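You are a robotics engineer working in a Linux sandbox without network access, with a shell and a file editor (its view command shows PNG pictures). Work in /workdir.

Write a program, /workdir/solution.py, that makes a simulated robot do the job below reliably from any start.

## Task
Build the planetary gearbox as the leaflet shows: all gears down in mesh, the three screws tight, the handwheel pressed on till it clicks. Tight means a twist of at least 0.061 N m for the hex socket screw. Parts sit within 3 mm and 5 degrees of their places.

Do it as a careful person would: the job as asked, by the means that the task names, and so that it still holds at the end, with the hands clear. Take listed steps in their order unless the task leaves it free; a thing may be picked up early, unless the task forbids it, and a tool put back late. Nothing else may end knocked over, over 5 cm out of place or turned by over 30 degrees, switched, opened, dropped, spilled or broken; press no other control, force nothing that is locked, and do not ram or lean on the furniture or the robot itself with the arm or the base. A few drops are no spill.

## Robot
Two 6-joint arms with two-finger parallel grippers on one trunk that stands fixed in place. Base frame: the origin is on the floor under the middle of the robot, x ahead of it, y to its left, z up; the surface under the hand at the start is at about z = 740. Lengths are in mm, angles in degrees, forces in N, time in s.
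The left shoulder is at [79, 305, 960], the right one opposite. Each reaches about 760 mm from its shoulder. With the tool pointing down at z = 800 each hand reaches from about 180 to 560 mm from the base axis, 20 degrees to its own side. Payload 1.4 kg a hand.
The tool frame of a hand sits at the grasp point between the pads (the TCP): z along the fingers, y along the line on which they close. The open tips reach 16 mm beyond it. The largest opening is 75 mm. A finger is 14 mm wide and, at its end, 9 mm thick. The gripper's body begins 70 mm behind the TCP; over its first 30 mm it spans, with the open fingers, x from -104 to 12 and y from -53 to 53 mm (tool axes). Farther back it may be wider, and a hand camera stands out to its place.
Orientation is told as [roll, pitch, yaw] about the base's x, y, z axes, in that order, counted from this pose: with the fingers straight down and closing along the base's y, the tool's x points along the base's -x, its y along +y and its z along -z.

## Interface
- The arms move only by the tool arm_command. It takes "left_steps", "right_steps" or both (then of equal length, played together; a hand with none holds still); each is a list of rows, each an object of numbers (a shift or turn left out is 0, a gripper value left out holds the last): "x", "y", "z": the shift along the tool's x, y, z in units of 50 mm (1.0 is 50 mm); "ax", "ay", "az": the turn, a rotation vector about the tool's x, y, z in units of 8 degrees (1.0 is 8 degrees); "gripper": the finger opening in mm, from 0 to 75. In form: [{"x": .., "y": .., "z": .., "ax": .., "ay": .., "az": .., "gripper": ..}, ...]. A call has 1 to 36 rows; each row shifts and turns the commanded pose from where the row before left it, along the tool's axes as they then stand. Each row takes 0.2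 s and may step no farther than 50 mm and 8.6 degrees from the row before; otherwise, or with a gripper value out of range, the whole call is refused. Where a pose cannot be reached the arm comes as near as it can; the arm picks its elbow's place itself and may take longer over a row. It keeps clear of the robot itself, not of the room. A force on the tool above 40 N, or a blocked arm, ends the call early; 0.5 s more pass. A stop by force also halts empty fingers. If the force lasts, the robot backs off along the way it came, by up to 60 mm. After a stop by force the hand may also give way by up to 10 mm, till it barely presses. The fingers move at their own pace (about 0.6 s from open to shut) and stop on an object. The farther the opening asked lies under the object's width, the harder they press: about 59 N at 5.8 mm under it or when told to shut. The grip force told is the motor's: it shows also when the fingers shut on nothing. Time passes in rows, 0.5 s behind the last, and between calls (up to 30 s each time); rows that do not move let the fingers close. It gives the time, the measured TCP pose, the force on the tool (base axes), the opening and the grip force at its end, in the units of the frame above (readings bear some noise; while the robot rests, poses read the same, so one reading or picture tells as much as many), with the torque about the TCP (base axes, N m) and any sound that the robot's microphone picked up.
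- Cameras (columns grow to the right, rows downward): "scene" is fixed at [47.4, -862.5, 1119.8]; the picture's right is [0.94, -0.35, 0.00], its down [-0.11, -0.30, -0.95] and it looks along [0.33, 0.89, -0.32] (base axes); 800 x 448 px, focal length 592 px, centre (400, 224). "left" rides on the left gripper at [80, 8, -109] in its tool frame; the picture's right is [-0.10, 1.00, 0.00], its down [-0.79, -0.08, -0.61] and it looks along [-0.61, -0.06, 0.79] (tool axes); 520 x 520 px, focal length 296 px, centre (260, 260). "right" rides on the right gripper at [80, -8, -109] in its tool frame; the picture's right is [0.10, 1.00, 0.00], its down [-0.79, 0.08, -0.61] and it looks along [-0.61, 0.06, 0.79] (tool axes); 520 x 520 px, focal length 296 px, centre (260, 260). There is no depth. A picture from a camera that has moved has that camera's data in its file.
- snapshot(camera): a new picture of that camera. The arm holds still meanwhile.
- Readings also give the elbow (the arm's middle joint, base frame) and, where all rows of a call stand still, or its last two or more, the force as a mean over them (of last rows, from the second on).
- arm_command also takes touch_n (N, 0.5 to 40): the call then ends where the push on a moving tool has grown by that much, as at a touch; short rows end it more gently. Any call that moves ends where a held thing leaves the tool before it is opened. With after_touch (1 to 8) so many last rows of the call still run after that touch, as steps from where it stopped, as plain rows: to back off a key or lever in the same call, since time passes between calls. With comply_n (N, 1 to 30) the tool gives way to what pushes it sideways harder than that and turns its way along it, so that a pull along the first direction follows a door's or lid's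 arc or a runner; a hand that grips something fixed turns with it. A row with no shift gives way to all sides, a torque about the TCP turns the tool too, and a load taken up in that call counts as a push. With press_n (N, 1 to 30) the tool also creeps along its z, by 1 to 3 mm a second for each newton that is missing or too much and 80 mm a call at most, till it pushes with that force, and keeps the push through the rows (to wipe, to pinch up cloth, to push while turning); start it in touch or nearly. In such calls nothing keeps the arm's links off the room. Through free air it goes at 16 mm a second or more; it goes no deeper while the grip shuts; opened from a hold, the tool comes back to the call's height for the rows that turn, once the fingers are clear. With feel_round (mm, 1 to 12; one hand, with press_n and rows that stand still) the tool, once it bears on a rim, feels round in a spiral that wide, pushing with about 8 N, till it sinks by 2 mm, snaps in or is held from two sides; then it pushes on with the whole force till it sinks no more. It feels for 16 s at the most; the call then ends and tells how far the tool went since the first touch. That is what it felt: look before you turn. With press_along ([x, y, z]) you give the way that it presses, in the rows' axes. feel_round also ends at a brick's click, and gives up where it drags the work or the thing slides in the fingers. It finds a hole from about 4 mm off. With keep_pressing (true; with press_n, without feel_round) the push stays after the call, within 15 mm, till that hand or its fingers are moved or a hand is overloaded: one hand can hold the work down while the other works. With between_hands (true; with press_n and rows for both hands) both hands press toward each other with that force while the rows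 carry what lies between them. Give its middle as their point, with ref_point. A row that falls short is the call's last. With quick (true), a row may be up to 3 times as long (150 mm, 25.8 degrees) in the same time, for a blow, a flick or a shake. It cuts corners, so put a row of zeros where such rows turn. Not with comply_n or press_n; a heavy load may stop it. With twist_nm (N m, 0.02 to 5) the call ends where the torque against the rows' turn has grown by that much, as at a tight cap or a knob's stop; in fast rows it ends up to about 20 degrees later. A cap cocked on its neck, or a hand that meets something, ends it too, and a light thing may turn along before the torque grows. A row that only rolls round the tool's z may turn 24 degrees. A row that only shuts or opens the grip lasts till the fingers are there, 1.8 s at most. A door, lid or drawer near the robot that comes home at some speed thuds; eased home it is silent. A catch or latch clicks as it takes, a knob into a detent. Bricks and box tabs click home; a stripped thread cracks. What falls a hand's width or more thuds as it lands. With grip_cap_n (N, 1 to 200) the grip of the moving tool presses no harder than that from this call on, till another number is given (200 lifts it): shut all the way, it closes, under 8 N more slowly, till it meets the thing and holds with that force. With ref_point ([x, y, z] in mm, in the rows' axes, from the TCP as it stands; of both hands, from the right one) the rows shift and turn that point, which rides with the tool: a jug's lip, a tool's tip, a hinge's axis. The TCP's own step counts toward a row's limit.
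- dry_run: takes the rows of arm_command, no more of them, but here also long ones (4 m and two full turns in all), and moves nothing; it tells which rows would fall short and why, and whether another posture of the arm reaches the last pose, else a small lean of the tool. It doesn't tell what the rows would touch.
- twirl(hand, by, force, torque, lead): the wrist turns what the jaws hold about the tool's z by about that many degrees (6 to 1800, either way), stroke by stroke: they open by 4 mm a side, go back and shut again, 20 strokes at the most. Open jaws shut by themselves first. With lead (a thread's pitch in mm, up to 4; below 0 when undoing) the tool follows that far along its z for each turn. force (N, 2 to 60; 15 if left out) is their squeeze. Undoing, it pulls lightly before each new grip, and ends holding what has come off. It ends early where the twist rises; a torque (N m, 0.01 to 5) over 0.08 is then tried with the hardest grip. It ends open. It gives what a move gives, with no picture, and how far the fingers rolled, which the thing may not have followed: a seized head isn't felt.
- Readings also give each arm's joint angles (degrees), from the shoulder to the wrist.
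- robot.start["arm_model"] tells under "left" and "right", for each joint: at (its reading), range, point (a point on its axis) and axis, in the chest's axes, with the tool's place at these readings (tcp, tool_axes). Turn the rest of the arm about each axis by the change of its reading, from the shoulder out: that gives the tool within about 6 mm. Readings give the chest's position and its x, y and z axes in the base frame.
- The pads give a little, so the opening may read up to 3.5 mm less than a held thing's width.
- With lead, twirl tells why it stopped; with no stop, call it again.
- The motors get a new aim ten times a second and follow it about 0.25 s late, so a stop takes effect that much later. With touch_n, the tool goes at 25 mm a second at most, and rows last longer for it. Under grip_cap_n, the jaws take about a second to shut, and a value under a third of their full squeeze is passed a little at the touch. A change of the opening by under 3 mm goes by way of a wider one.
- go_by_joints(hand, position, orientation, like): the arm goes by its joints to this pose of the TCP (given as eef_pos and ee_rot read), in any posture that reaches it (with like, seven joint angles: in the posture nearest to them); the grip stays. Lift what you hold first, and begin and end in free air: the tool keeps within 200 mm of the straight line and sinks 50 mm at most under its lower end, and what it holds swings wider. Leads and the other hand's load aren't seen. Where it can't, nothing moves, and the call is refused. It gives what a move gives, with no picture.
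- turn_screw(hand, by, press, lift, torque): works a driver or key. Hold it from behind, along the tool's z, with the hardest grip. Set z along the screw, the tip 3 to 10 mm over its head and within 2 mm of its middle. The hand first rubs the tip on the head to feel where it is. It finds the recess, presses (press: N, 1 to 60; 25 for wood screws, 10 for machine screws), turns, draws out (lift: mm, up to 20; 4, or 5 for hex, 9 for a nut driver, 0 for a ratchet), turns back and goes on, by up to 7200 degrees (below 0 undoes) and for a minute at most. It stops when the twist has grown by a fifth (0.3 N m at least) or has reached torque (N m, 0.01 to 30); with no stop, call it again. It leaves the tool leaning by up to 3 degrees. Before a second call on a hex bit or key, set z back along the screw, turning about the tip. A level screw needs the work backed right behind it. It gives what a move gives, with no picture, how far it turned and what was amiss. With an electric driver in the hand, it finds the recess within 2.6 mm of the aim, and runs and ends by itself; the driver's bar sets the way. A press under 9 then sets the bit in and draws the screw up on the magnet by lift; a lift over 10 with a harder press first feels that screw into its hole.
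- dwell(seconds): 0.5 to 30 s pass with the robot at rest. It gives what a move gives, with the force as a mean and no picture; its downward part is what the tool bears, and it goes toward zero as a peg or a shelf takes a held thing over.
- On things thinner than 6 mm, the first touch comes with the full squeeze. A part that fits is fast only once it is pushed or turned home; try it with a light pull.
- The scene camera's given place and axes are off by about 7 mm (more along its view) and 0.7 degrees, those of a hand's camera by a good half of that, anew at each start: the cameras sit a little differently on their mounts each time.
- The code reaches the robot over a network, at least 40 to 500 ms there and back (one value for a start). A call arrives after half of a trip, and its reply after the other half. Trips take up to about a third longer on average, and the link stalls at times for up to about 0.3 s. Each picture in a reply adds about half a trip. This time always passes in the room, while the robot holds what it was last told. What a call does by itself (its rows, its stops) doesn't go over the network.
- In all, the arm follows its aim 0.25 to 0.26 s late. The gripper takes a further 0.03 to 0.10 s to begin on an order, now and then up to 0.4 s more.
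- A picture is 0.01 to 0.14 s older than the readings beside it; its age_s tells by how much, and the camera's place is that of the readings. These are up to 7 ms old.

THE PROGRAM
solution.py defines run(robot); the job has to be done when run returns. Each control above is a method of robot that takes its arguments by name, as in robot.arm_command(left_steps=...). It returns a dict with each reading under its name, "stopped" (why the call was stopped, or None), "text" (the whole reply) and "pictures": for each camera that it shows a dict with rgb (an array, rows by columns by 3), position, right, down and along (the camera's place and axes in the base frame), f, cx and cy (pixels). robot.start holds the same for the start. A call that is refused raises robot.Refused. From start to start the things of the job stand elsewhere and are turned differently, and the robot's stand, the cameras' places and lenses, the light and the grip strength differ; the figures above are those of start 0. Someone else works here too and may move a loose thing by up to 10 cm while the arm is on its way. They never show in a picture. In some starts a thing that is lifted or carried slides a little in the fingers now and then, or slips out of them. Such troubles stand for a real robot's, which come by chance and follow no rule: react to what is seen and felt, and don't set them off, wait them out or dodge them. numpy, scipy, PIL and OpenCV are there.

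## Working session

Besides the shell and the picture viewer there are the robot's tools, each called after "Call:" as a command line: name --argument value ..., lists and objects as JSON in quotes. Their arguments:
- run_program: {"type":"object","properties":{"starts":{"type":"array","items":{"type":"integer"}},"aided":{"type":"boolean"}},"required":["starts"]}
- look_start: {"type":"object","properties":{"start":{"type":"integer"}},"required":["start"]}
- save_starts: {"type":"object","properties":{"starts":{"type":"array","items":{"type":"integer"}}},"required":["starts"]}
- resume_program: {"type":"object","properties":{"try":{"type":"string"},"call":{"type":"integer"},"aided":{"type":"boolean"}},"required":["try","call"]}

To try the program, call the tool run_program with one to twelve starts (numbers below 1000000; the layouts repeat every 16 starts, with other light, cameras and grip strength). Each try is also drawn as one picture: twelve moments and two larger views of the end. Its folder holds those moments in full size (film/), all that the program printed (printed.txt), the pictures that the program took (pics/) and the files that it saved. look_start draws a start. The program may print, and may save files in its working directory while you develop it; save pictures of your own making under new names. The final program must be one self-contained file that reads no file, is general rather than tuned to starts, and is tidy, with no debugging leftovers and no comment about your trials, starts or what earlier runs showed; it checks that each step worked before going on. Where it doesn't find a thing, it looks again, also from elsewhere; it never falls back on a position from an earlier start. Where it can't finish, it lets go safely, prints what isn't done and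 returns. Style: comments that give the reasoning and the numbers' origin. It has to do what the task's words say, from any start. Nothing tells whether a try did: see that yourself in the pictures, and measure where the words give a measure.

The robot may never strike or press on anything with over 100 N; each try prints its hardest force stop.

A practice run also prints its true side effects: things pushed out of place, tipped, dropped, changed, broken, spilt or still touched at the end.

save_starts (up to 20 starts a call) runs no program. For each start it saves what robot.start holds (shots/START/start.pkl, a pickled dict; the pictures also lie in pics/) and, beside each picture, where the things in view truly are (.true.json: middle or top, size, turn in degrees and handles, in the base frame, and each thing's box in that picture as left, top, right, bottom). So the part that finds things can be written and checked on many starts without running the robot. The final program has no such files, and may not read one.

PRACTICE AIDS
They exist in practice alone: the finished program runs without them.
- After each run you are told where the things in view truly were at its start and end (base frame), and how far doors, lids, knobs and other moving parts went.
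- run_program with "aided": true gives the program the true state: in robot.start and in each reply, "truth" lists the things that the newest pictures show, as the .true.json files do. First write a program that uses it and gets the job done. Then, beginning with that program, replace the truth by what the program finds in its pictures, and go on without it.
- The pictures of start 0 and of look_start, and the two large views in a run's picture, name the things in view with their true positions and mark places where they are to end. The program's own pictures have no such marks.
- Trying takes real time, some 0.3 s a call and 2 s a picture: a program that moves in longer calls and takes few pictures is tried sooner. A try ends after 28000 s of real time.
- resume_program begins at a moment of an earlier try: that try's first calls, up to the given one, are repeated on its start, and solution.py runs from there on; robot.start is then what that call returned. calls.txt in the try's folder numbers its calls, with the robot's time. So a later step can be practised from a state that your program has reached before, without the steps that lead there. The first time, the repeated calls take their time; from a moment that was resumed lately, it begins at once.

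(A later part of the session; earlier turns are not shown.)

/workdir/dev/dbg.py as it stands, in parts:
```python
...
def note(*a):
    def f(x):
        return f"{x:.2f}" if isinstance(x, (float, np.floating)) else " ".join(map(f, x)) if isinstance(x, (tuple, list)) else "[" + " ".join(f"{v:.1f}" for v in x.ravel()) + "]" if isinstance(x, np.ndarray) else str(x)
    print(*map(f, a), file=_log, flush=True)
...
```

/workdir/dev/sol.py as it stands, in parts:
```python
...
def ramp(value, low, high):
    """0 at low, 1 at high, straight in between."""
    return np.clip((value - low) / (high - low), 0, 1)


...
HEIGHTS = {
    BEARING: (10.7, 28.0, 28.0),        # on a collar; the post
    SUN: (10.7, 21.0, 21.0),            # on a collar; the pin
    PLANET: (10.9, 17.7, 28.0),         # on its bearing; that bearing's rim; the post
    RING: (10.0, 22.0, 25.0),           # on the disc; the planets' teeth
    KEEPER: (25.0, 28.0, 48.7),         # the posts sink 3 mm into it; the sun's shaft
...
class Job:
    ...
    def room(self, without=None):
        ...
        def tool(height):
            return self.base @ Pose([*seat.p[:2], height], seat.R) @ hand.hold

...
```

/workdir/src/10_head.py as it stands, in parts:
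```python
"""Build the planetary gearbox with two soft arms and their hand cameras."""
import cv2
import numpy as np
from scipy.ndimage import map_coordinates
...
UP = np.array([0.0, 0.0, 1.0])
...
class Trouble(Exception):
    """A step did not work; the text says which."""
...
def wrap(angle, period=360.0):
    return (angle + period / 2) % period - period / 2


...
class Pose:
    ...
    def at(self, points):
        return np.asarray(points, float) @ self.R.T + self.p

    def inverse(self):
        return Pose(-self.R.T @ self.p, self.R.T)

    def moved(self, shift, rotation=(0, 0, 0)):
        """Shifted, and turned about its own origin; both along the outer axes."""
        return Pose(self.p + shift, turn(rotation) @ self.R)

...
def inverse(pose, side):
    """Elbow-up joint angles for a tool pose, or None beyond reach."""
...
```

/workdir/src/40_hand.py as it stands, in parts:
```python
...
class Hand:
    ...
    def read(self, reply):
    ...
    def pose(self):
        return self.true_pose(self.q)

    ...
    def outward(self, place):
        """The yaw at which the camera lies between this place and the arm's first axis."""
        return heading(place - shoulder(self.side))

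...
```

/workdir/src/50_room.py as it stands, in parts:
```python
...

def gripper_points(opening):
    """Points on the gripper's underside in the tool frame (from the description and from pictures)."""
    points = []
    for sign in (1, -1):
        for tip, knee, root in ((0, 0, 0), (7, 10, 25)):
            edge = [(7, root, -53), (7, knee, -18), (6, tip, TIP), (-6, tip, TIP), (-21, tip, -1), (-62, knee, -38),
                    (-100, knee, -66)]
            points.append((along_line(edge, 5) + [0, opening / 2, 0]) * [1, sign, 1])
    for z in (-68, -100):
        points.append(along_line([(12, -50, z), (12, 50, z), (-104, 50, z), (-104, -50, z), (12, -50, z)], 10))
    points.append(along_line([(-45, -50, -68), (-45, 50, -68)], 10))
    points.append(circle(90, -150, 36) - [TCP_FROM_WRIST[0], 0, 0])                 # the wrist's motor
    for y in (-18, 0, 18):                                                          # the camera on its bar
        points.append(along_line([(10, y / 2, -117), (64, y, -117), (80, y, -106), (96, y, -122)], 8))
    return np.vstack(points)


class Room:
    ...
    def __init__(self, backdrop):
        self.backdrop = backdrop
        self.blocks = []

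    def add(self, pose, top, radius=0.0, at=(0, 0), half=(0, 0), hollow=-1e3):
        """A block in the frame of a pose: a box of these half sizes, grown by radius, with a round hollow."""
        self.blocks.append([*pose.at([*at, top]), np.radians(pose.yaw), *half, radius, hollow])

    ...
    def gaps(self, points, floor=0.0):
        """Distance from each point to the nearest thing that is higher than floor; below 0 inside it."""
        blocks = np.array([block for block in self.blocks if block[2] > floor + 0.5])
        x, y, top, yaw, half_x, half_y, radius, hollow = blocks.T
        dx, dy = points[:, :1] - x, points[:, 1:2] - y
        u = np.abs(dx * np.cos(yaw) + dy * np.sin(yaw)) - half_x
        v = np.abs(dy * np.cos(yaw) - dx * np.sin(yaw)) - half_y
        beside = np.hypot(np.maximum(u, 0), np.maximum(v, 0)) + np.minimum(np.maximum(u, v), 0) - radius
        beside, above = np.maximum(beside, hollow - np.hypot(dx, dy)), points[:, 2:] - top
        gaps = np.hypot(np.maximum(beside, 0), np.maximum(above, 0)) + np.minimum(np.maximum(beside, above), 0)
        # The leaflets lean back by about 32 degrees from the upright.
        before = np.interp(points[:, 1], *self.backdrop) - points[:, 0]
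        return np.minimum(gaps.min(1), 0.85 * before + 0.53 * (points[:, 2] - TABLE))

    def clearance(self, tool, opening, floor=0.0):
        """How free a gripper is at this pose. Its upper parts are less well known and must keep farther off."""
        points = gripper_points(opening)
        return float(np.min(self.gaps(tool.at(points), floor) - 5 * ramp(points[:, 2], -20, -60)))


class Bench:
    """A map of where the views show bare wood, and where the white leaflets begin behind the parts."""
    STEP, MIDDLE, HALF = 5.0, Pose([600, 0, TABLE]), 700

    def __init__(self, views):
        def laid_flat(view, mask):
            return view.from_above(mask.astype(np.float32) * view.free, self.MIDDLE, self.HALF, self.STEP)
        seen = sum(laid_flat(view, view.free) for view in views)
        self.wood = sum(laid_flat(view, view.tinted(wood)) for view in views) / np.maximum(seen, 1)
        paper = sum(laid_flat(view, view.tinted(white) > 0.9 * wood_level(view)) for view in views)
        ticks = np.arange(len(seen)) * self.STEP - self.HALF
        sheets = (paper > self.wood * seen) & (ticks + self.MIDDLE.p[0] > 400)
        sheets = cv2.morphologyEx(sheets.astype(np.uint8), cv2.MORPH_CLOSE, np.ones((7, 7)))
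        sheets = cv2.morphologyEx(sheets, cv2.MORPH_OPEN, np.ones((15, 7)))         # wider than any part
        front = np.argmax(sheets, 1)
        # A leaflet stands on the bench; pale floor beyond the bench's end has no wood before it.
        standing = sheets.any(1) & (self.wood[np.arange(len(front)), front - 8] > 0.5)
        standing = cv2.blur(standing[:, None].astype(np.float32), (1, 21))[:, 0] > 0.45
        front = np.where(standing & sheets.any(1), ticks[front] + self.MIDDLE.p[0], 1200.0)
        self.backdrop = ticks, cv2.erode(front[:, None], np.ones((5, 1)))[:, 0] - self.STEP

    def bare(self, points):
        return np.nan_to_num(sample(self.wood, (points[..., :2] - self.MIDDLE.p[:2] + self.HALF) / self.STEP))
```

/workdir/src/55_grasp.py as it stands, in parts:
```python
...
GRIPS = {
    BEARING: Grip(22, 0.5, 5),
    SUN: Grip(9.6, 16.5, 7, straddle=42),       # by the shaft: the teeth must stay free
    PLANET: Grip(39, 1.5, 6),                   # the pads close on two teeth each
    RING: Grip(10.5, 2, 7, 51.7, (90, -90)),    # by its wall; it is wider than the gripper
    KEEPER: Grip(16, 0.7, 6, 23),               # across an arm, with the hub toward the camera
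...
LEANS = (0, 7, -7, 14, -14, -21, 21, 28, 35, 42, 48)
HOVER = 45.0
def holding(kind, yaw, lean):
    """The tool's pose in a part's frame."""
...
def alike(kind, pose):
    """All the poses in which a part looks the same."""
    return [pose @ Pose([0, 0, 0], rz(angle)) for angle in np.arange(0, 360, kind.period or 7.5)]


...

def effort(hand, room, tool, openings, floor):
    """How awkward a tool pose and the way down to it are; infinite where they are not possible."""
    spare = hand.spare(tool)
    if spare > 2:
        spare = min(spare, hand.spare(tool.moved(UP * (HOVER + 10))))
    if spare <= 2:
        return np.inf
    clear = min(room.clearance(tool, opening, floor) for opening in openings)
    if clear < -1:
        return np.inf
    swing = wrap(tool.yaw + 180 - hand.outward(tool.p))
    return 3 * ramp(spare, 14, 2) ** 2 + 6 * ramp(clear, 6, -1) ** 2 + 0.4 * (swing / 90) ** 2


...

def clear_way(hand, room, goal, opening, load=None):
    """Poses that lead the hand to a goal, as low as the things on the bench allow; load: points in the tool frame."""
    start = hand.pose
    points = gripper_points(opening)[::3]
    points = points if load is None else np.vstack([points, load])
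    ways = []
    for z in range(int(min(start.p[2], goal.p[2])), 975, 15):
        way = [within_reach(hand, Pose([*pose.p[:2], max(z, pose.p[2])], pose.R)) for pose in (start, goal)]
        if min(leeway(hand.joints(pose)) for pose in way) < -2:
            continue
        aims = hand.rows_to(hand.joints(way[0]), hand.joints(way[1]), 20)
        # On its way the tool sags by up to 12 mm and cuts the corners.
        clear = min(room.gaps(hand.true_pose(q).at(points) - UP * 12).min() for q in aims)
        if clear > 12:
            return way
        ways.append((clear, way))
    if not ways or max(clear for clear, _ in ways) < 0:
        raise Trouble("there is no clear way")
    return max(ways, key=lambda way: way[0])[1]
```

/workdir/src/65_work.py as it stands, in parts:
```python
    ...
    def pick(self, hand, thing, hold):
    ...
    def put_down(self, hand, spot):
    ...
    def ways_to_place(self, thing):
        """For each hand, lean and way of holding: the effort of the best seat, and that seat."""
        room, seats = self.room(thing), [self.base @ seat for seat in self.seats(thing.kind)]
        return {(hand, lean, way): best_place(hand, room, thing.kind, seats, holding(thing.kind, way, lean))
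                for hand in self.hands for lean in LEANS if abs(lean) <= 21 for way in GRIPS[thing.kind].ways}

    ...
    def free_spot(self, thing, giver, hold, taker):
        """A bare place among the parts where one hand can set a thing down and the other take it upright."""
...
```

```bash
cd /workdir && cat src/65_work.py dev/dbg.py dev/r5.py dev/build.sh dev/off.py dev/t20.py dev/sn.py
```

```text
    # ------------------------------------------------------------ moving parts

    def travel(self, hand, goal, opening=None):
        """Bring a hand to a pose over the bench, with the other one out of its way."""
        for other in self.hands:
            if other is not hand and flat(other.pose.p - [270, -380 * other.side, 0]) > 40:
                self.retire(other)
        hand.trail = TRAIL_DOWN
        load = None if hand.thing is None else hand.thing.kind.hull(hand.hold.inverse())
        way = clear_way(hand, self.room(hand.thing), goal, max(hand.opening, opening or 0), load)
        hand.go(way[0], step=20)
        hand.go(way[1], step=35, grip=opening)
        hand.go(goal, step=20)

    def retire(self, hand):
        here = hand.pose
        hand.go(within_reach(hand, Pose([*here.p[:2], max(here.p[2], 920)], here.R)))
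        self.park(hand)

    def in_the_way(self):
        """Tall things that may hide a loose part."""
        key = self.board @ Pose([0, 0, HANDLE_BOTTOM])
        return [key.at([[x, y, z] for x in (-39, 39) for y in (-13, 13) for z in (-3, 30)])]

    def refind(self, hand, thing, reach, any_yaw=False):
        """Take a picture and correct a loose thing's pose."""
        view = hand.look()
        pose = thing.kind.fit(view, thing.pose, reach, self.in_the_way(), any_yaw)
        note(" refind", thing.kind.name, pose.p - thing.pose.p, wrap(pose.yaw - thing.pose.yaw), pose.score, pose.share)
        snap(view, "find", thing.kind, pose)
        if pose.score < 0.55 or pose.share < 0.4:
            raise Missing(thing)
        thing.pose = nearest_alike(thing.kind, pose, thing.pose.yaw)
        if thing.kind is BEARING:
            self.refind_board(view, thing)

    def refind_board(self, view, thing):
        """A bearing on the board may lie flat, sit on a peg or lean on a peg's shoulder."""
        if thing.pose.p[2] < TABLE + 6:
            return
        mask = view.free_of(self.in_the_way() + [BEARING.hull(thing.pose, 1)]).astype(np.float32)
        board = BOARD.match(view, view.tinted(dark), mask, self.board, 5, 1.0, [-1, 0, 1])
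        note(" board", board.p - self.board.p, board.yaw - self.board.yaw, board.score, board.share)
        if board.score > 0.45:
            self.board = board
        top = view.locate(view.project(thing.pose.at([0, 0, 7])), TABLE + 25)
        if min(flat(top - self.board.at([*peg, 0])) for peg in PEGS) < 6 and thing.pose.p[2] < TABLE + 15:
            thing.pose = Pose(top - UP * 7, thing.pose.R)

    def pick(self, hand, thing, hold):
        kind, grip = thing.kind, GRIPS[thing.kind]
        self.travel(hand, (thing.pose @ hold).moved(UP * HOVER), grip.opening)
        self.refind(hand, thing, 15, any_yaw=True)
        ground = TABLE + BOARD_TOP * (thing.pose.p[2] > TABLE + 6)
        above = thing.pose.p[2] - ground
        for _ in range(3):
            # The open tips touch the ground beside the part: that tells its height better than any picture.
            touch = (thing.pose @ hold).moved(-UP * (above + grip.tips))
            hand.descend(touch, beyond=7, height=HOVER - 5)
            error = hand.pose.p[2] - touch.p[2]
            note(" touch", hand.pose.p - touch.p, turn_vector(hand.pose.R @ touch.R.T), hand.force)
            if abs(error) < 4.5:
                thing.pose = thing.pose.moved(UP * error)
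            self.refind(hand, thing, 6)
            if abs(error) < 4.5:
                break
        else:
            raise Trouble("something lies beside the " + kind.name)
        for _ in range(3):
            off = ((thing.pose @ hold).inverse() @ hand.pose).p
            note(" at grasp", off)
            if abs(off[0]) < 2 and abs(off[1]) < min(grip.width / 6, 2.5) and abs(off[2]) < 2.2 + grip.tips * (grip.tips < 2):
                break
            hand.descend(thing.pose @ hold, height=30)
        if hand.touching:
            hand.ease()
        hand.set_grip(0)
        note(" shut", hand.opening, ((thing.pose @ hold).inverse() @ hand.pose).p)
        hand.thing, hand.hold = thing, thing.pose.inverse() @ hand.pose
        hand.rise(35)
        self.see_held(hand, hand.look(), 6)

    def see_held(self, hand, view, reach, hidden=()):
        """Correct the held part's place in the fingers."""
        kind, before = hand.thing.kind, view.tool @ hand.hold.inverse()
        pose = kind.fit(view, before, reach, hidden, any_yaw=False)
        snap(view, "held", kind, pose)
        note(" held", (view.tool.inverse() @ pose).p, view.tool.R.T @ (pose.p - before.p), wrap(pose.yaw - before.yaw), pose.score, pose.share, hand.opening)
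        if hand.opening < GRIPS[kind].width - 4.5:
            raise Missing(hand.thing)
        if pose.score > 0.55:
            hand.hold = pose.inverse() @ view.tool

    def solids(self, hand, view, without=None):
        """The held part and the parts that are built in, as they hide the base and each other."""
        held = [hand.thing.kind.hull(view.tool @ hand.hold.inverse(), 1)] if hand.thing else []
        return held

    def see_base(self, hand, view, doubt=4.0):
        hidden = hand.thing.kind.solids(view.tool @ hand.hold.inverse(), 1) if hand.thing else []
        base = fit_base(view, self.base, hidden, doubt, posts=not self.placed(KEEPER))
        note(" base", None if base is None else (base.p - self.base.p, wrap(base.yaw - self.base.yaw), base.R[:2, 2] * 57.3, base.rim_points, base.posts_seen))
        if base is None:
            return False
        self.base = base
        for keeper in self.placed(KEEPER):
            pose = KEEPER.fit(view, base @ keeper.pose, 2, hidden, any_yaw=False)
            note(" keeper", (base.inverse() @ pose).p, wrap(pose.yaw - base.yaw, 120), pose.score, pose.share)
            if pose.score > 0.55:
                self.base = base @ Pose([0, 0, 0], rz(wrap(pose.yaw - base.yaw, 120)))
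        return True

    def placed(self, kind):
        return [thing for thing in self.built if thing.kind is kind]

    def insert(self, hand, seat):
        """Lower the held part onto its seat (in the base's frame)."""
        kind = hand.thing.kind
        rest, entry, first = HEIGHTS[kind]

        def tool(height):
            return self.base @ Pose([*seat.p[:2], height], seat.R) @ hand.hold

        def where():
            part = self.base.inverse() @ hand.pose @ hand.hold.inverse()
            return np.array([*(self.base.R.T @ hand.pose.R).T[:2] @ (part.p - seat.p) * 1, part.p[2], wrap(part.yaw - seat.yaw), *part.R[:2, 2] * 57.3]) if 0 else np.array([*(rz(self.base.yaw - hand.pose.yaw - 180) @ (part.p - seat.p))[:2], part.p[2], wrap(part.yaw - seat.yaw), *part.R[:2, 2] * 57.3])

        def check(doubt):
            view = hand.look()
            self.see_held(hand, view, 3)
            self.see_base(hand, view, doubt)
        self.travel(hand, tool(first + 36))
        check(6)
        hand.descend(tool(first + 4))
        note(" @ trial", where(), hand.trail)
        check(2)
        for attempt in range(6):
            hand.descend(tool(entry), beyond=5, height=30 + first - entry)
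            note(" @ in", where(), hand.force)
            for _ in range(2):
                height = where()[2]
                hand.press(max(height - rest, 0) if height < entry - 3 else 1, 4)
                note(" @ on", where(), hand.force)
                if not rest + 1.5 < where()[2] < min(entry - 3, height - 1):
                    break
            check(3)
            note(" @ down", where(), hand.force)
            if where()[2] < rest + 1.8:
                return self.base.inverse() @ hand.pose @ hand.hold.inverse()
        raise Trouble(f"the {kind.name} did not go down")

    def let_go(self, hand):
        hand.ease()
        hand.set_grip(GRIPS[hand.thing.kind].width + 7)
        hand.rise(50)
        hand.thing = hand.hold = None

    def put_down(self, hand, spot):
        thing = hand.thing
        self.travel(hand, (spot @ hand.hold).moved(UP * 35))
        self.see_held(hand, hand.look(), 3)
        hand.descend(spot @ hand.hold, beyond=7)
        part = hand.pose @ hand.hold.inverse()
        note(" put down", part.p - spot.p, hand.force)
        thing.pose = Pose([*part.p[:2], TABLE], rz(part.yaw))
        self.let_go(hand)

    # ------------------------------------------------------------ planning

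    def seats(self, kind):
        """Where a part of this kind may go next, in the base's frame; gears are turned so that they mesh."""
        rest = HEIGHTS[kind][0]
        if kind is RING:
            # The ring turns 18/48 as far as a planet; a planet's tooth on its post's line meets a gap of the ring.
            turns = np.array([planet.pose.yaw for planet in self.placed(PLANET)])
            return [Pose([0, 0, rest], rz(np.mean(turns[0] + wrap(turns - turns[0], 20)) * 18 / 48))]
        if kind.count == 1:
            return [Pose([0, 0, rest])]
        # A planet turns 12/18 as far as the sun, the other way; a tooth of the sun meets its gap.
        yaw = 10 - self.placed(SUN)[0].pose.yaw * 12 / 18 if kind is PLANET else 0
        places = [polar(POST_CIRCLE, angle, rest) for angle in POST_ANGLES]
        return [Pose(place, rz(yaw)) for place in places
                if all(flat(thing.pose.p - place) > 10 for thing in self.placed(kind))]

    def ways_to_place(self, thing):
        """For each hand, lean and way of holding: the effort of the best seat, and that seat."""
        room, seats = self.room(thing), [self.base @ seat for seat in self.seats(thing.kind)]
        return {(hand, lean, way): best_place(hand, room, thing.kind, seats, holding(thing.kind, way, lean))
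                for hand in self.hands for lean in LEANS if abs(lean) <= 21 for way in GRIPS[thing.kind].ways}

    def ways_to_pick(self, thing):
        room = self.room(thing)
        return {(hand, lean, way): best_pick(hand, room, thing, lean, way)
                for hand in self.hands for lean in LEANS for way in GRIPS[thing.kind].ways}

    def free_spot(self, thing, giver, hold, taker):
        """A bare place among the parts where one hand can set a thing down and the other take it upright."""
        kind, room = thing.kind, self.room(thing)
        grid = np.array([[x, y, TABLE] for x in range(220, 560, 15) for y in range(-450, 450, 15)])
        gaps = room.gaps(grid + UP) - kind.radius
        bare = self.bench.bare(grid[:, None] + np.vstack([circle(kind.radius + 8, 0, 12), [[0, 0, 0]]]))
        inside = np.array([cv2.pointPolygonTest(self.area, (float(x), float(y)), True) for x, y, _ in grid])
        reaches = [np.linalg.norm((grid - shoulder(hand.side))[:, :2], axis=1) for hand in (giver, taker)]
        rough = (4 * ramp(gaps, 45, 5) ** 2 + 3 * (1 - bare.mean(1)) + ramp(inside, 0, -40) * 3
                 + 2 * ramp(reaches[0], 380, 520) + 3 * ramp(reaches[1], 380, 500) + ramp(grid[:, 0], 280, 220)
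                 + np.linalg.norm(grid - self.base.p, axis=1) / 400)
        rough[(gaps < 5) | (inside < -40) | (bare.mean(1) < 0.4)] = np.inf
        options = []
        for _ in range(8):
            if rough.min() == np.inf:
                break
            best = int(np.argmin(rough))
            cost, spot = best_place(giver, room, kind, [Pose(grid[best], rz(0 if kind is not KEEPER else a)) for a in
                                                         ((0, 30, 60, 90) if kind is KEEPER else (0,))], hold)
            if cost < np.inf:
                cost += min(best_pick(taker, room, Thing(kind, spot), 0, way)[0] for way in GRIPS[kind].ways)
                options.append((cost + rough[best], spot))
            rough[np.linalg.norm(grid - grid[best], axis=1) < 40] = np.inf
        cost, spot = min(options, key=lambda option: option[0], default=(np.inf, None))
        if cost == np.inf:
            raise Trouble(f"there is no room to set the {kind.name} down")
        return spot

    def fetch(self, thing):
        """Take a loose part so that it can be built in; tells the hand and the seat.

        Where no grasp suits both its place and its seat, it is first set down where one does.
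        """
        places = self.ways_to_place(thing)
        onto = {key: cost + (key[1] / 10) ** 2 for key, (cost, _) in places.items()}
        taker = min(onto, key=onto.get)
        if onto[taker] == np.inf:
            raise Trouble(f"no hand reaches the seat of the {thing.kind.name}")
        for relays in range(3):
            picks = self.ways_to_pick(thing)
            direct = min(onto, key=lambda key: onto[key] + picks[key][0])
            giver = min(picks, key=lambda key: picks[key][0] + (key[1] / 25) ** 2)
            by_relay = picks[giver][0] + (giver[1] / 25) ** 2 + onto[taker] + 3 * (1 + relays)
            at_once = onto[direct] + picks[direct][0] < by_relay
            hand, lean, way = key = direct if at_once else giver
            note("==", thing.kind.name, thing.pose.p, "direct" if at_once else "relay", hand.name, lean, picks[key][0], onto[direct] + picks[direct][0], by_relay, "t", hand.reply["time_s"])
            if picks[key][0] == np.inf:
                raise Trouble(f"no hand can take the {thing.kind.name}")
            hold = holding(thing.kind, way, lean)
            spot = None if at_once else self.free_spot(thing, hand, hold, taker[0])
            thing.pose = picks[key][1]
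            self.pick(hand, thing, hold)
            if at_once:
                return hand, self.base.inverse() @ places[key][1]
            self.put_down(hand, spot)
        raise Trouble(f"the {thing.kind.name} could not be brought to its seat")

    # ------------------------------------------------------------ building

    def inspect(self, hand):
        """Look at what is built, and note how the gears stand."""
        view = hand.look()
        self.see_base(hand, view)
        for thing in self.built:
            if thing is self.built[-1] or thing.kind in (SUN, PLANET) and not self.placed(RING):
                pose = self.base @ thing.pose
                nearer = [solid for other in self.built if other.kind is not BEARING and other is not thing and
                          flat(self.base.at(other.pose.p) - view.camera.p) < flat(pose.p - view.camera.p)
                          and thing.kind in (SUN, PLANET) for solid in other.kind.solids(self.base @ other.pose)]
                seen = thing.kind.fit(view, pose, 4, nearer)
                if thing is self.built[-1]:
                    snap(view, "after", thing.kind, seen)
                local = self.base.inverse() @ seen
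                note(" after", thing.kind.name, rz(self.base.yaw - hand.pose.yaw - 180) @ (local.p - thing.pose.p), wrap(local.yaw - thing.pose.yaw, thing.kind.period or 1), seen.score, seen.share)
                if seen.score > 0.6 and thing.kind in (SUN, PLANET):
                    thing.pose = Pose(thing.pose.p, rz(local.yaw))

    def tighten(self, hand):
        for k in range(5):
            r = hand.read(self.robot.twirl(hand=hand.name, by=540 if k < 4 else 720, lead=0.8, force=15, torque=0.1))
            hand.aim = hand.q.copy()
            part = self.base.inverse() @ hand.pose @ hand.hold.inverse()
            note(" twirl", part.p, part.yaw, r["stopped"], [line for line in r["text"].split("\n") if "twirl" in line or "roll" in line or "turn" in line])
            view = hand.look()
            snap(view, "twirl", SCREW, self.base @ part)
            self.see_base(hand, view)

    def click_on(self, hand):
        for force in (8, 14, 20, 26):
            r = hand.press(1, force)
            part = self.base.inverse() @ hand.pose @ hand.hold.inverse()
            note(" press", force, part.p, hand.force, [line for line in r["text"].split("\n") if "click" in line or "sound" in line])
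            if "click" in r["text"]:
                break

    def add(self, kind):
        things = [thing for thing in self.loose if thing.kind is kind]
        thing = min(things, key=lambda thing: flat(thing.pose.p - self.base.p))
        hand, seat = self.fetch(thing)
        pose = self.insert(hand, seat)
        if kind is SCREW:
            self.tighten(hand)
        if kind is HANDWHEEL:
            self.click_on(hand)
        self.let_go(hand)
        self.loose.remove(thing)
        self.built.append(thing)
        thing.pose = Pose(seat.p, rz(pose.yaw) if kind is not KEEPER else seat.R)
        self.inspect(hand)

# ---- development only
import pickle, time
np.set_printoptions(suppress=True, linewidth=200, precision=2)
_log = open("log.txt", "a")
def note(*a):
    def f(x):
        return f"{x:.2f}" if isinstance(x, (float, np.floating)) else " ".join(map(f, x)) if isinstance(x, (tuple, list)) else "[" + " ".join(f"{v:.1f}" for v in x.ravel()) + "]" if isinstance(x, np.ndarray) else str(x)
    print(*map(f, a), file=_log, flush=True)
def keep(name, obj):
    pickle.dump(obj, open(name + ".pkl", "wb"))
def freeze(job):
    """Picklable state of a job."""
    return dict(base=(job.base.p, job.base.R), hands=[dict(name=h.name, offsets=h.offsets, mount=(h.mount.p, h.mount.R),
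        fingers=h.fingers and h.fingers[1], sightings=[(q, s.p, s.R) for q, s in h.sightings]) for h in job.hands])
def frozen_view(v):
    return dict(hand=v.hand.name, rgb=v.rgb.astype(np.uint8), q=v.q, opening=v.opening, focal=v.focal, centre=v.centre)

_snaps = []
def snap(view, tag, kind=None, pose=None):
    d = frozen_view(view); d.update(offsets=view.hand.offsets, mount=(view.hand.mount.p, view.hand.mount.R), tag=tag,
        kind=kind and kind.name, pose=pose and (pose.p, pose.R))
    _snaps.append(0)
    note("   #", len(_snaps) - 1, tag)
    with open("snaps.pkl", "ab") as f:
        pickle.dump(d, f)
def thaw_job(robot, path):
    S = pickle.load(open(path, "rb"))
    job = Job(robot)
    for h, d in zip(job.hands, S["state"]["hands"]):
        h.offsets, h.mount = d["offsets"], Pose(*d["mount"])
    job.base, job.board = Pose(*S["state"]["base"]), Pose(*S["board"])
    job.bench = Bench.__new__(Bench); job.bench.__dict__.update(S["bench"])
    K = {k.name: k for k in PARTS}
    job.loose = [Thing(K[n], Pose(p, R)) for n, p, R in S["loose"]]
    job.built = [Thing(K[n], Pose(p, R)) for n, p, R in S.get("built", [])]
    return job
def freeze_job(job, name):
    keep(name, dict(state=freeze(job), loose=[(t.kind.name, t.pose.p, t.pose.R) for t in job.loose], built=[(t.kind.name, t.pose.p, t.pose.R) for t in job.built],
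        board=(job.board.p, job.board.R), bench=job.bench.__dict__))

def torques(h):
    q = h.q; P = forward(q, h.side); Q = forward(q + 0.01 * np.eye(6), h.side)
    J = np.column_stack([(Q.p - P.p) / 1000 / np.radians(0.01), [turn_vector(R @ P.R.T) / 0.01 for R in Q.R]])
    return J @ np.concatenate([h.force, h.reply[h.name + "_moment"]])
class Counted:
    def __init__(s, robot, n): s.r, s.n = robot, n
    def __getattr__(s, k):
        f = getattr(s.r, k)
        if k in ("start", "Refused"): return f
        def g(**a):
            s.n += 1
            return f(**a)
        return g
def run(robot):
    import traceback
    cv2.setNumThreads(1)
    job = Job(robot); job.survey(); job.take_stock()
    keep("survey", dict(state=freeze(job), views=[frozen_view(v) for v in job.views]))
    short = flat(job.base.p - shoulder(1)) > 350
    for kind in ([SUN, KEEPER, SCREW, HANDWHEEL] if short else [BEARING] * 3 + [SUN] + [PLANET] * 3 + [RING]):
        try:
            job.add(kind)
        except Exception:
            note(traceback.format_exc()); print(kind.name, "failed"); break
        print(kind.name, job.hands[0].reply["time_s"])
#!/bin/bash
# build.sh [extra files...]  -> solution.py ; dev/sol.py is the importable library
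cd /workdir; cat src/*.py > dev/sol.py; cat src/*.py "$@" > solution.py; python3 -m pyflakes solution.py 2>/dev/null; python3 -c "import ast;ast.parse(open('solution.py').read())"
cat dev/dbg.py | sed 's/open("log.txt", "a")/__import__("sys").stdout/' >> dev/sol.py
from sol import *
import glob,sys
class FR:
    def __init__(s,r): s.start=r
R0=pickle.load(open('/workdir/shots/0/start.pkl','rb'))
def thaw(state):
    H={}
    for d in state['hands']:
        h=Hand(FR(R0),d['name']);h.offsets=d['offsets'];h.mount=Pose(*d['mount']);H[h.name]=h;h.sightings=[(q,Pose(p,R)) for q,p,R in d["sightings"]];h._f=d["fingers"]
    return H
def mkview(H,d):
    v=View.__new__(View);v.hand=H[d['hand']];v.rgb=d['rgb'].astype(np.float32);v.q=d['q'];v.opening=d['opening'];v.focal=d['focal'];v.centre=d['centre'];v.size=np.array([520,520]);v.tints={}
    if 'offsets' in d: v.hand.offsets=d['offsets'];v.hand.mount=Pose(*d['mount'])
    v.update();return v
def load(path):
    S,H,V=_load(path)
    for h in H.values(): h.fingers=[v for v in V if v.hand is h][0],h._f
    return S,H,V
def _load(path):
    S=pickle.load(open(path,'rb'));H=thaw(S['state']);return S,H,[mkview(H,d) for d in S['views']]
def u8(im): return np.ascontiguousarray(np.clip(im,0,255).astype(np.uint8)[...,::-1])
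def show(ims,cols,size=None,out='/workdir/view/a.png'):
    ims=[cv2.resize(i,(size,size),interpolation=cv2.INTER_CUBIC if size>i.shape[0] else cv2.INTER_AREA) if size else i for i in ims]
    ims=[np.dstack([i]*3) if i.ndim==2 else i for i in ims]
    while len(ims)%cols: ims.append(0*ims[0])
    cv2.imwrite(out,np.vstack([np.hstack(ims[i:i+cols]) for i in range(0,len(ims),cols)]))
def top(im): return np.ascontiguousarray(im.transpose(1,0,2)[::-1,::-1] if im.ndim==3 else im.T[::-1,::-1])
import json
def truth(s):
    T={}
    for f in glob.glob(f'/workdir/shots/{s%16}/pics/*.true.json'):
        d=json.load(open(f));d=d if isinstance(d,list) else d['things']
        for t in d: T[tuple(t['centre'])]=t
    return list(T.values())
def mkjob(path):
    S,H,V=load(path);j=Job(FR(R0));j.hands=[H['right'],H['left']];j.views=V;j.base=Pose(*S['state']['base']);return j
from off import *
job=mkjob('/workdir/runs/'+sys.argv[1]+'/survey.pkl');job.take_stock()
class Stop(Exception):pass
def pick(hand,thing,hold): hand.thing=thing;hand.hold=hold
def put(hand,spot): note('  spot',spot.p);hand.thing.pose=spot;hand.thing=None
job.pick=pick;job.put_down=put
for kind in PARTS:
  for _ in range(kind.count):
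    t=time.time();things=[t for t in job.loose if t.kind is kind]
    if not things: print('none',kind.name);continue
    th=min(things,key=lambda t:flat(t.pose.p-job.base.p))
    try: hand,seat=job.fetch(th)
    except Trouble as e: print(e);seat=job.seats(kind)[0]
    job.loose.remove(th);job.built.append(th);th.pose=seat;print('   cpu',round(time.time()-t,1))
from off import *
K={k.name:k for k in PARTS}
def snaps(run):
    out=[];f=open(f'/workdir/runs/{run}/snaps.pkl','rb')
    while 1:
        try: out.append(pickle.load(f))
        except EOFError: return out
def sview(d):
    H={n:Hand(FR(R0),n) for n in('left','right')};return mkview(H,d)
def crop(d,w=130,S=300,draw=True,at=None):
    v=sview(d);pose=Pose(*d['pose']) if d['pose'] else None;k=K.get(d['kind'])
    c=v.project(at if at is not None else pose.at([0,0,k.height/2]) if pose else v.tool.at([0,0,30]))
    M=np.array([[-S/w,0,S/2+c[0]*S/w],[0,-S/w,S/2+c[1]*S/w]]);im=cv2.warpAffine(u8(v.rgb),M,(S,S),flags=cv2.INTER_CUBIC)
    if pose and draw:
        for b,t,O,_,_ in k.layers:
            for o in O:
                p=v.project(pose.at(np.column_stack([o,0*o[:,0]+t])))@M[:,:2].T+M[:,2]
                for x,y in p[::max(1,len(p)//20) if len(p)<60 else 1]: cv2.circle(im,(int(round(x)),int(round(y))),0,(0,255,0),2 if len(p)<60 else 1)
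    return im
if __name__=='__main__':
    D=snaps(sys.argv[1]);w=int(sys.argv[2]);S=int(sys.argv[3]);ims=[]
    idx=[i for a in sys.argv[5:] for i in (range(int(a.split('-')[0]),int(a.split('-')[-1])+1))]
    for i in idx:
        if i>=len(D): continue
        im=crop(D[i],w,S);cv2.putText(im,f"{i} {D[i]['tag']}",(3,14),0,.5,(0,255,255),1);ims.append(im)
    show(ims,int(sys.argv[4]))
```

```bash
cd /workdir && python3 - <<'E'
import re
p='src/50_room.py';s=open(p).read()
s=s.replace("def gripper_points(opening):","@lru_cache(maxsize=64)\ndef gripper_points(opening):")
s=s.replace('''        blocks = np.array([block for block in self.blocks if block[2] > floor + 0.5])
        x, y, top, yaw, half_x, half_y, radius, hollow = blocks.T
''','''        x, y, top, yaw, half_x, half_y, radius, hollow = self.blocks[self.blocks[:, 2] > floor + 0.5].T
''')
s=s.replace("self.blocks = []","self.blocks = np.zeros((0, 8))")
s=s.replace("self.blocks.append([*pose.at([*at, top]), np.radians(pose.yaw), *half, radius, hollow])","block = [*pose.at([*at, top]), np.radians(pose.yaw), *half, radius, hollow]\n        self.blocks = np.vstack([self.blocks, block])")
s=s.replace('''        points = gripper_points(opening)
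        return float(np.min(self.gaps(tool.at(points), floor) - 5 * ramp(points[:, 2], -20, -60)))''','''        points = gripper_points(opening)
        return float(np.min(self.gaps(tool.at(points), floor) - 5 * ramp(points[:, 2], -20, -60)))''')
open(p,'w').write(s)
p='src/10_head.py';s=open(p).read()
s=s.replace('import cv2\n','from functools import lru_cache\n\nimport cv2\n',1)
open(p,'w').write(s)
E
dev/build.sh dev/dbg.py dev/r5.py; cd dev; python3 -m cProfile -s tottime t20.py 019_start42 2>&1 | cut -c1-160 | head -70
```

```text
board [449.9 -297.1 740.0] 0.00 [455.2 -299.5 740.0] -1.12 0.59 [449.7 -300.6 740.0] -1.22 0.79 [451.5 -298.6 740.0] -1.40 0.76 [450.3 -300.3 740.0] -1.24 0.83
stock bearing [432.9 -177.9 752.0] 2.02
stock bearing [477.4 -154.5 752.0] 1.26
stock sun gear [318.6 -307.1 740.0] 2.81
stock planet [461.5 44.1 740.0] 6.42
stock planet [474.6 148.2 740.0] 4.94
stock planet [443.9 281.5 740.0] 3.60
stock ring gear [343.6 151.6 740.0] 5.39
stock keeper [349.2 -165.3 740.0] 5.11
stock screw [450.4 -89.3 740.0] 6.89
stock screw [332.1 -239.3 740.0] 4.15
stock screw [388.4 -311.4 740.0] 1.03
stock handwheel [574.4 -229.2 740.0] 1.01
== bearing [432.9 -177.9 752.0] direct right 0 0.00 2.82 5.82 t 0.00
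   cpu 8.5
== bearing [477.4 -154.5 752.0] direct right 0 0.15 2.97 5.97 t 0.00
   cpu 5.9
none bearing
== sun gear [318.6 -307.1 740.0] direct right 0 0.14 1.92 4.92 t 0.00
   cpu 1.2
== planet [461.5 44.1 740.0] direct left 0 0.05 1.64 4.64 t 0.00
   cpu 3.5
== planet [474.6 148.2 740.0] direct left 0 0.00 1.67 4.59 t 0.00
   cpu 2.3
== planet [443.9 281.5 740.0] direct left 0 0.00 1.80 4.59 t 0.00
   cpu 1.5
== ring gear [343.6 151.6 740.0] direct left 0 0.00 1.97 4.97 t 0.00
   cpu 9.1
== keeper [349.2 -165.3 740.0] direct right 0 0.57 3.89 6.42 t 0.00
   cpu 0.3
== screw [450.4 -89.3 740.0] direct right 0 0.00 0.18 3.18 t 0.00
   cpu 8.7
== screw [332.1 -239.3 740.0] direct right 0 0.00 0.18 3.18 t 0.00
   cpu 4.7
== screw [388.4 -311.4 740.0] relay right 48 2.39 inf 9.26 t 0.00
  spot [355.0 135.0 740.0]
== screw [355.0 135.0 740.0] direct left 0 0.00 0.18 6.18 t 0.00
   cpu 9.8
== handwheel [574.4 -229.2 740.0] direct right 0 0.47 0.56 3.41 t 0.00
   cpu 3.8
         6782661 function calls (6764009 primitive calls) in 106.929 seconds

   Ordered by: internal time

   ncalls  tottime  percall  cumtime  percall filename:lineno(function)
    29340   34.399    0.001   36.477    0.001 sol.py:1036(gaps)
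    11862   23.597    0.002   23.597    0.002 {matchTemplate}
   392738    5.789    0.000    6.505    0.000 sol.py:21(about)
    34489    3.141    0.000    6.839    0.000 sol.py:137(inverse)
   110688    2.959    0.000    3.037    0.000 sol.py:96(at)
     1977    2.955    0.001    6.725    0.003 sol.py:598(draw)
   174158    2.344    0.000    2.344    0.000 {method 'reduce' of 'numpy.ufunc' objects}
    30944    2.075    0.000    5.659    0.000 sol.py:125(forward)
     6127    1.927    0.000    1.933    0.000 sol.py:248(project)
   104666    1.904    0.000    1.904    0.000 {method 'astype' of 'numpy.ndarray' objects}
     2265    1.372    0.001    1.372    0.001 {GaussianBlur}
    38651    1.335    0.000    1.335    0.000 {fillPoly}
      853    1.007    0.001   35.828    0.042 sol.py:614(match)
   416219    0.768    0.000    0.768    0.000 {built-in method numpy.array}
    89804    0.666    0.000    0.666    0.000 sol.py:63(heading)
    24070    0.664    0.000    0.664    0.000 {Rodrigues}
      256    0.654    0.003    1.657    0.006 sol.py:532(channels)
    40723    0.630    0.000    1.738    0.000 sol.py:181(ramp)
      256    0.548    0.002    0.548    0.002 {connectedComponentsWithStats}
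    46871    0.543    0.000    0.543    0.000 _methods.py:98(_clip)
   111421    0.538    0.000    1.281    0.000 fromnumeric.py:69(_wrapreduction)
    22388    0.538    0.000   37.583    0.002 sol.py:1049(clearance)
    12250    0.500    0.000    0.886    0.000 function_base.py:26(linspace)
    29340    0.494    0.000    0.494    0.000 {built-in method numpy._core._multiarray_umath.interp}
     1802    0.485    0.000    0.485    0.000 {remap}
```

View /workdir/start0/pics/000_scene.png

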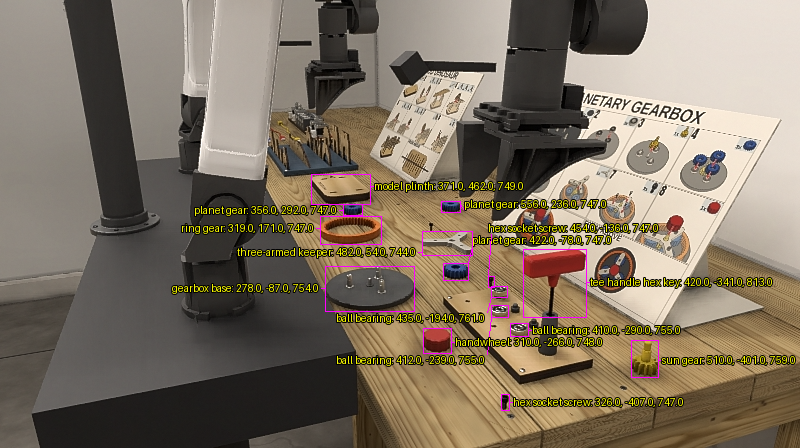

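```bash
cd /workdir && python3 - <<'E'
p='src/55_grasp.py';s=open(p).read()
a=s.index('def effort(');b=s.index('def clear_way(')
s=s[:a]+'''def cheapest(options, cost_of):
    """The lowest total cost and its option. Options come as (known part of the cost, option)."""
    best = np.inf, None
    for known, option in sorted(options, key=lambda pair: pair[0]):
        if known >= best[0] - 0.05:
            break
        cost = known + cost_of(option)
        if cost < best[0]:
            best = cost, option
    return best


def twist(hand, tool):
    """What it costs to have the wrist turned away from its middle."""
    return 0.4 * (wrap(tool.yaw + 180 - hand.outward(tool.p)) / 90) ** 2


def effort(hand, room, tool, openings, floor):
    """How awkward a tool pose and the way down to it are; infinite where they are not possible."""
    spare = hand.spare(tool)
    if spare > 2:
        spare = min(spare, hand.spare(tool.moved(UP * (HOVER + 10))))
    if spare <= 2:
        return np.inf
    clear = room.clearance(tool, openings, floor)
    if clear < -1:
        return np.inf
    return 3 * ramp(spare, 14, 2) ** 2 + 6 * ramp(clear, 6, -1) ** 2


def best_pick(hand, room, thing, lean, way):
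    """The least effort to take a thing with this lean, and the thing's pose that goes with it."""
    hold, grip = holding(thing.kind, way, lean), GRIPS[thing.kind]

    def cost_of(pose):
        tool = pose @ hold
        cost = effort(hand, room, tool.moved(-UP * grip.tips), (grip.width, grip.opening), pose.p[2])
        if cost < np.inf:
            eye = (tool @ hand.mount).p
            for rise in (0, HOVER):         # the key may stand between the camera and the part
                cost += 0.7 * (room.gaps(np.linspace(pose.p + UP * 40, eye + UP * rise, 20)).min() < 5)
        return cost
    return cheapest([(twist(hand, pose @ hold), pose) for pose in alike(thing.kind, thing.pose)], cost_of)


def best_place(hand, room, kind, seats, hold, floor=0.0):
    """The least effort to set a held part on one of these seats, and that seat as the part should lie."""
    openings = GRIPS[kind].width, GRIPS[kind].width + 7
    return cheapest([(twist(hand, pose @ hold), pose) for seat in seats for pose in alike(kind, seat)],
                    lambda pose: effort(hand, room, pose @ hold, openings, floor))


'''+s[b:]
s=s.replace("np.arange(0, 360, kind.period or 7.5)","np.arange(0, 360, kind.period or 10)")
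open(p,'w').write(s)
p='src/50_room.py';s=open(p).read()
a=s.index('    def clearance(');b=s.index('class Bench')
s=s[:a]+'''    def clearance(self, tool, openings, floor=0.0):
        """How free a gripper is at this pose. Its upper parts are less well known and must keep farther off."""
        points = gripper_points(*openings)
        return float(np.min(self.gaps(tool.at(points), floor) - 5 * ramp(points[:, 2], -20, -60)))


'''+s[b:]
s=s.replace('''def gripper_points(opening):
    """Points on the gripper's underside in the tool frame (from the description and from pictures)."""
    points = []
    for sign in (1, -1):''','''def gripper_points(*openings):
    """Points on the gripper's underside in the tool frame (from the description and from pictures)."""
    points = []
    for opening, sign in product(openings, (1, -1)):''')
s=s.replace('''        x, y, top, yaw, half_x, half_y, radius, hollow = self.blocks[self.blocks[:, 2] > floor + 0.5].T
''','''        blocks = self.blocks[self.blocks[:, 2] > floor + 0.5]
        x, y, top, yaw, half_x, half_y, radius, hollow = blocks.T
''')
open(p,'w').write(s)
p='src/10_head.py';s=open(p).read()
s=s.replace('from functools import lru_cache\n','from functools import lru_cache\nfrom itertools import product\n',1)
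open(p,'w').write(s)
p='src/65_work.py';s=open(p).read()
a=s.index('    def ways_to_place(');b=s.index('    def free_spot(')
s=s[:a]+s[b:]
a=s.index('        places = self.ways_to_place(thing)');b=s.index("    # ------------------------------------------------------------ building")
s=s[:a]+'''        kind, room = thing.kind, self.room(thing)
        seats = [self.base @ seat for seat in self.seats(kind)]
        floor = self.base.p[2] + HEIGHTS[kind][0]
        grasps = list(product(self.hands, LEANS, GRIPS[kind].ways))
        upright = [((grasp[1] / 10) ** 2, grasp) for grasp in grasps if abs(grasp[1]) <= 21]

        @lru_cache(maxsize=None)
        def placing(hand, lean, way):
            return best_place(hand, room, kind, seats, holding(kind, way, lean), floor)

        @lru_cache(maxsize=None)
        def picking(hand, lean, way):
            return best_pick(hand, room, thing, lean, way)
        onto, taker = cheapest(upright, lambda grasp: placing(*grasp)[0])
        if taker is None:
            raise Trouble(f"no hand reaches the seat of the {kind.name}")
        for relays in range(3):
            picking.cache_clear()
            direct, grasp = cheapest(upright, lambda grasp: picking(*grasp)[0] + (
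                placing(*grasp)[0] if picking(*grasp)[0] < np.inf else 0))
            detour = onto + 3 * (1 + relays)
            if direct > detour:
                by_relay, giver = cheapest([((grasp[1] / 25) ** 2, grasp) for grasp in grasps], lambda grasp: picking(*grasp)[0])
                if giver is None:
                    raise Trouble(f"no hand can take the {kind.name}")
                detour += by_relay
            at_once = direct <= detour
            hand, lean, way = grasp = grasp if at_once else giver
            note("==", kind.name, thing.pose.p, "direct" if at_once else "relay", hand.name, lean, picking(*grasp)[0], onto, direct, detour, "t", hand.reply["time_s"])
            hold = holding(kind, way, lean)
            spot = None if at_once else self.free_spot(thing, hand, hold, taker[0])
            thing.pose = picking(*grasp)[1]
            self.pick(hand, thing, hold)
            if at_once:
                return hand, self.base.inverse() @ placing(*grasp)[1]
            self.put_down(hand, spot)
        raise Trouble(f"the {kind.name} could not be brought to its seat")

'''+s[b:]
open(p,'w').write(s)
E
dev/build.sh dev/dbg.py dev/r5.py; cd dev; for r in 019_start42 009_start37; do python3 t20.py $r 2>&1 | grep -v stock| paste - - | cut -c1-160 | head -70; done
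```

```text
board [449.9 -297.1 740.0] 0.00 [455.2 -299.5 740.0] -1.12 0.59 [449.7 -300.6 740.0] -1.22 0.79 [451.5 -298.6 740.0] -1.40 0.76 [450.3 -300.3 740.0] -1.24 0.83	
   cpu 0.0	== bearing [477.4 -154.5 752.0] direct right 0 0.15 0.02 0.16 3.02 t 0.00
   cpu 0.1	none bearing
== sun gear [318.6 -307.1 740.0] direct right 0 0.14 1.78 1.92 4.78 t 0.00	   cpu 0.3
== planet [461.5 44.1 740.0] direct left 0 0.05 0.00 0.05 3.00 t 0.00	   cpu 0.1
== planet [474.6 148.2 740.0] direct left 0 0.00 0.00 0.22 3.00 t 0.00	   cpu 0.1
== planet [443.9 281.5 740.0] direct left 0 0.00 0.00 0.43 3.00 t 0.00	   cpu 0.1
== ring gear [343.6 151.6 740.0] direct left 0 0.00 0.19 0.19 3.19 t 0.00	   cpu 0.3
== keeper [349.2 -165.3 740.0] direct right 7 0.03 0.47 1.00 3.47 t 0.00	   cpu 0.0
== screw [450.4 -89.3 740.0] direct right 0 0.00 0.18 0.18 3.18 t 0.00	   cpu 0.2
== screw [332.1 -239.3 740.0] direct right 0 0.00 0.18 0.18 3.18 t 0.00	   cpu 0.1
== screw [388.4 -311.4 740.0] relay right 48 2.39 0.18 inf 9.26 t 0.00	  spot [355.0 135.0 740.0]
== screw [355.0 135.0 740.0] direct left 0 0.00 0.18 0.18 6.18 t 0.00	   cpu 2.2
== handwheel [574.4 -229.2 740.0] direct right 0 0.47 0.00 0.47 3.00 t 0.00	   cpu 0.1
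board [416.4 -290.9 740.0] 0.00 [423.0 -292.2 740.0] 0.20 0.57 [423.0 -291.8 740.0] 0.40 0.78 [421.6 -293.6 740.0] 0.26 0.87 [421.1 -295.1 740.0] 0.59 0.81	== b
   cpu 0.0	== bearing [393.4 -191.3 752.0] direct right 0 0.00 0.01 0.01 3.01 t 0.00
   cpu 0.0	== bearing [443.1 -221.2 752.0] direct right -7 1.31 0.00 1.80 3.00 t 0.00
   cpu 0.3	== sun gear [290.8 -232.4 740.0] direct right 0 0.00 1.77 1.78 4.77 t 0.00
   cpu 0.2	== planet [465.0 70.2 740.0] direct left 0 0.00 0.01 0.03 3.01 t 0.00
   cpu 0.1	== planet [412.1 269.7 740.0] direct left 0 0.00 0.14 0.14 3.14 t 0.00
   cpu 0.1	== planet [455.2 346.7 740.0] direct left 0 0.00 0.14 0.14 3.14 t 0.00
   cpu 0.1	== ring gear [302.5 153.3 740.0] direct left 0 0.00 0.18 0.19 3.18 t 0.00
   cpu 0.3	== keeper [467.2 -43.1 740.0] direct right 0 0.39 0.55 0.94 3.55 t 0.00
   cpu 0.1	== screw [407.0 55.2 740.0] direct left 0 0.00 0.18 0.18 3.18 t 0.00
   cpu 0.2	== screw [470.0 -134.2 740.0] direct right 0 0.94 0.18 1.12 3.18 t 0.00
   cpu 0.5	== screw [543.6 -140.5 740.0] direct right 0 0.37 0.18 0.55 3.18 t 0.00
   cpu 0.2	== handwheel [513.4 -237.9 740.0] direct right 0 0.00 0.00 0.00 3.00 t 0.00
   cpu 0.0	
```

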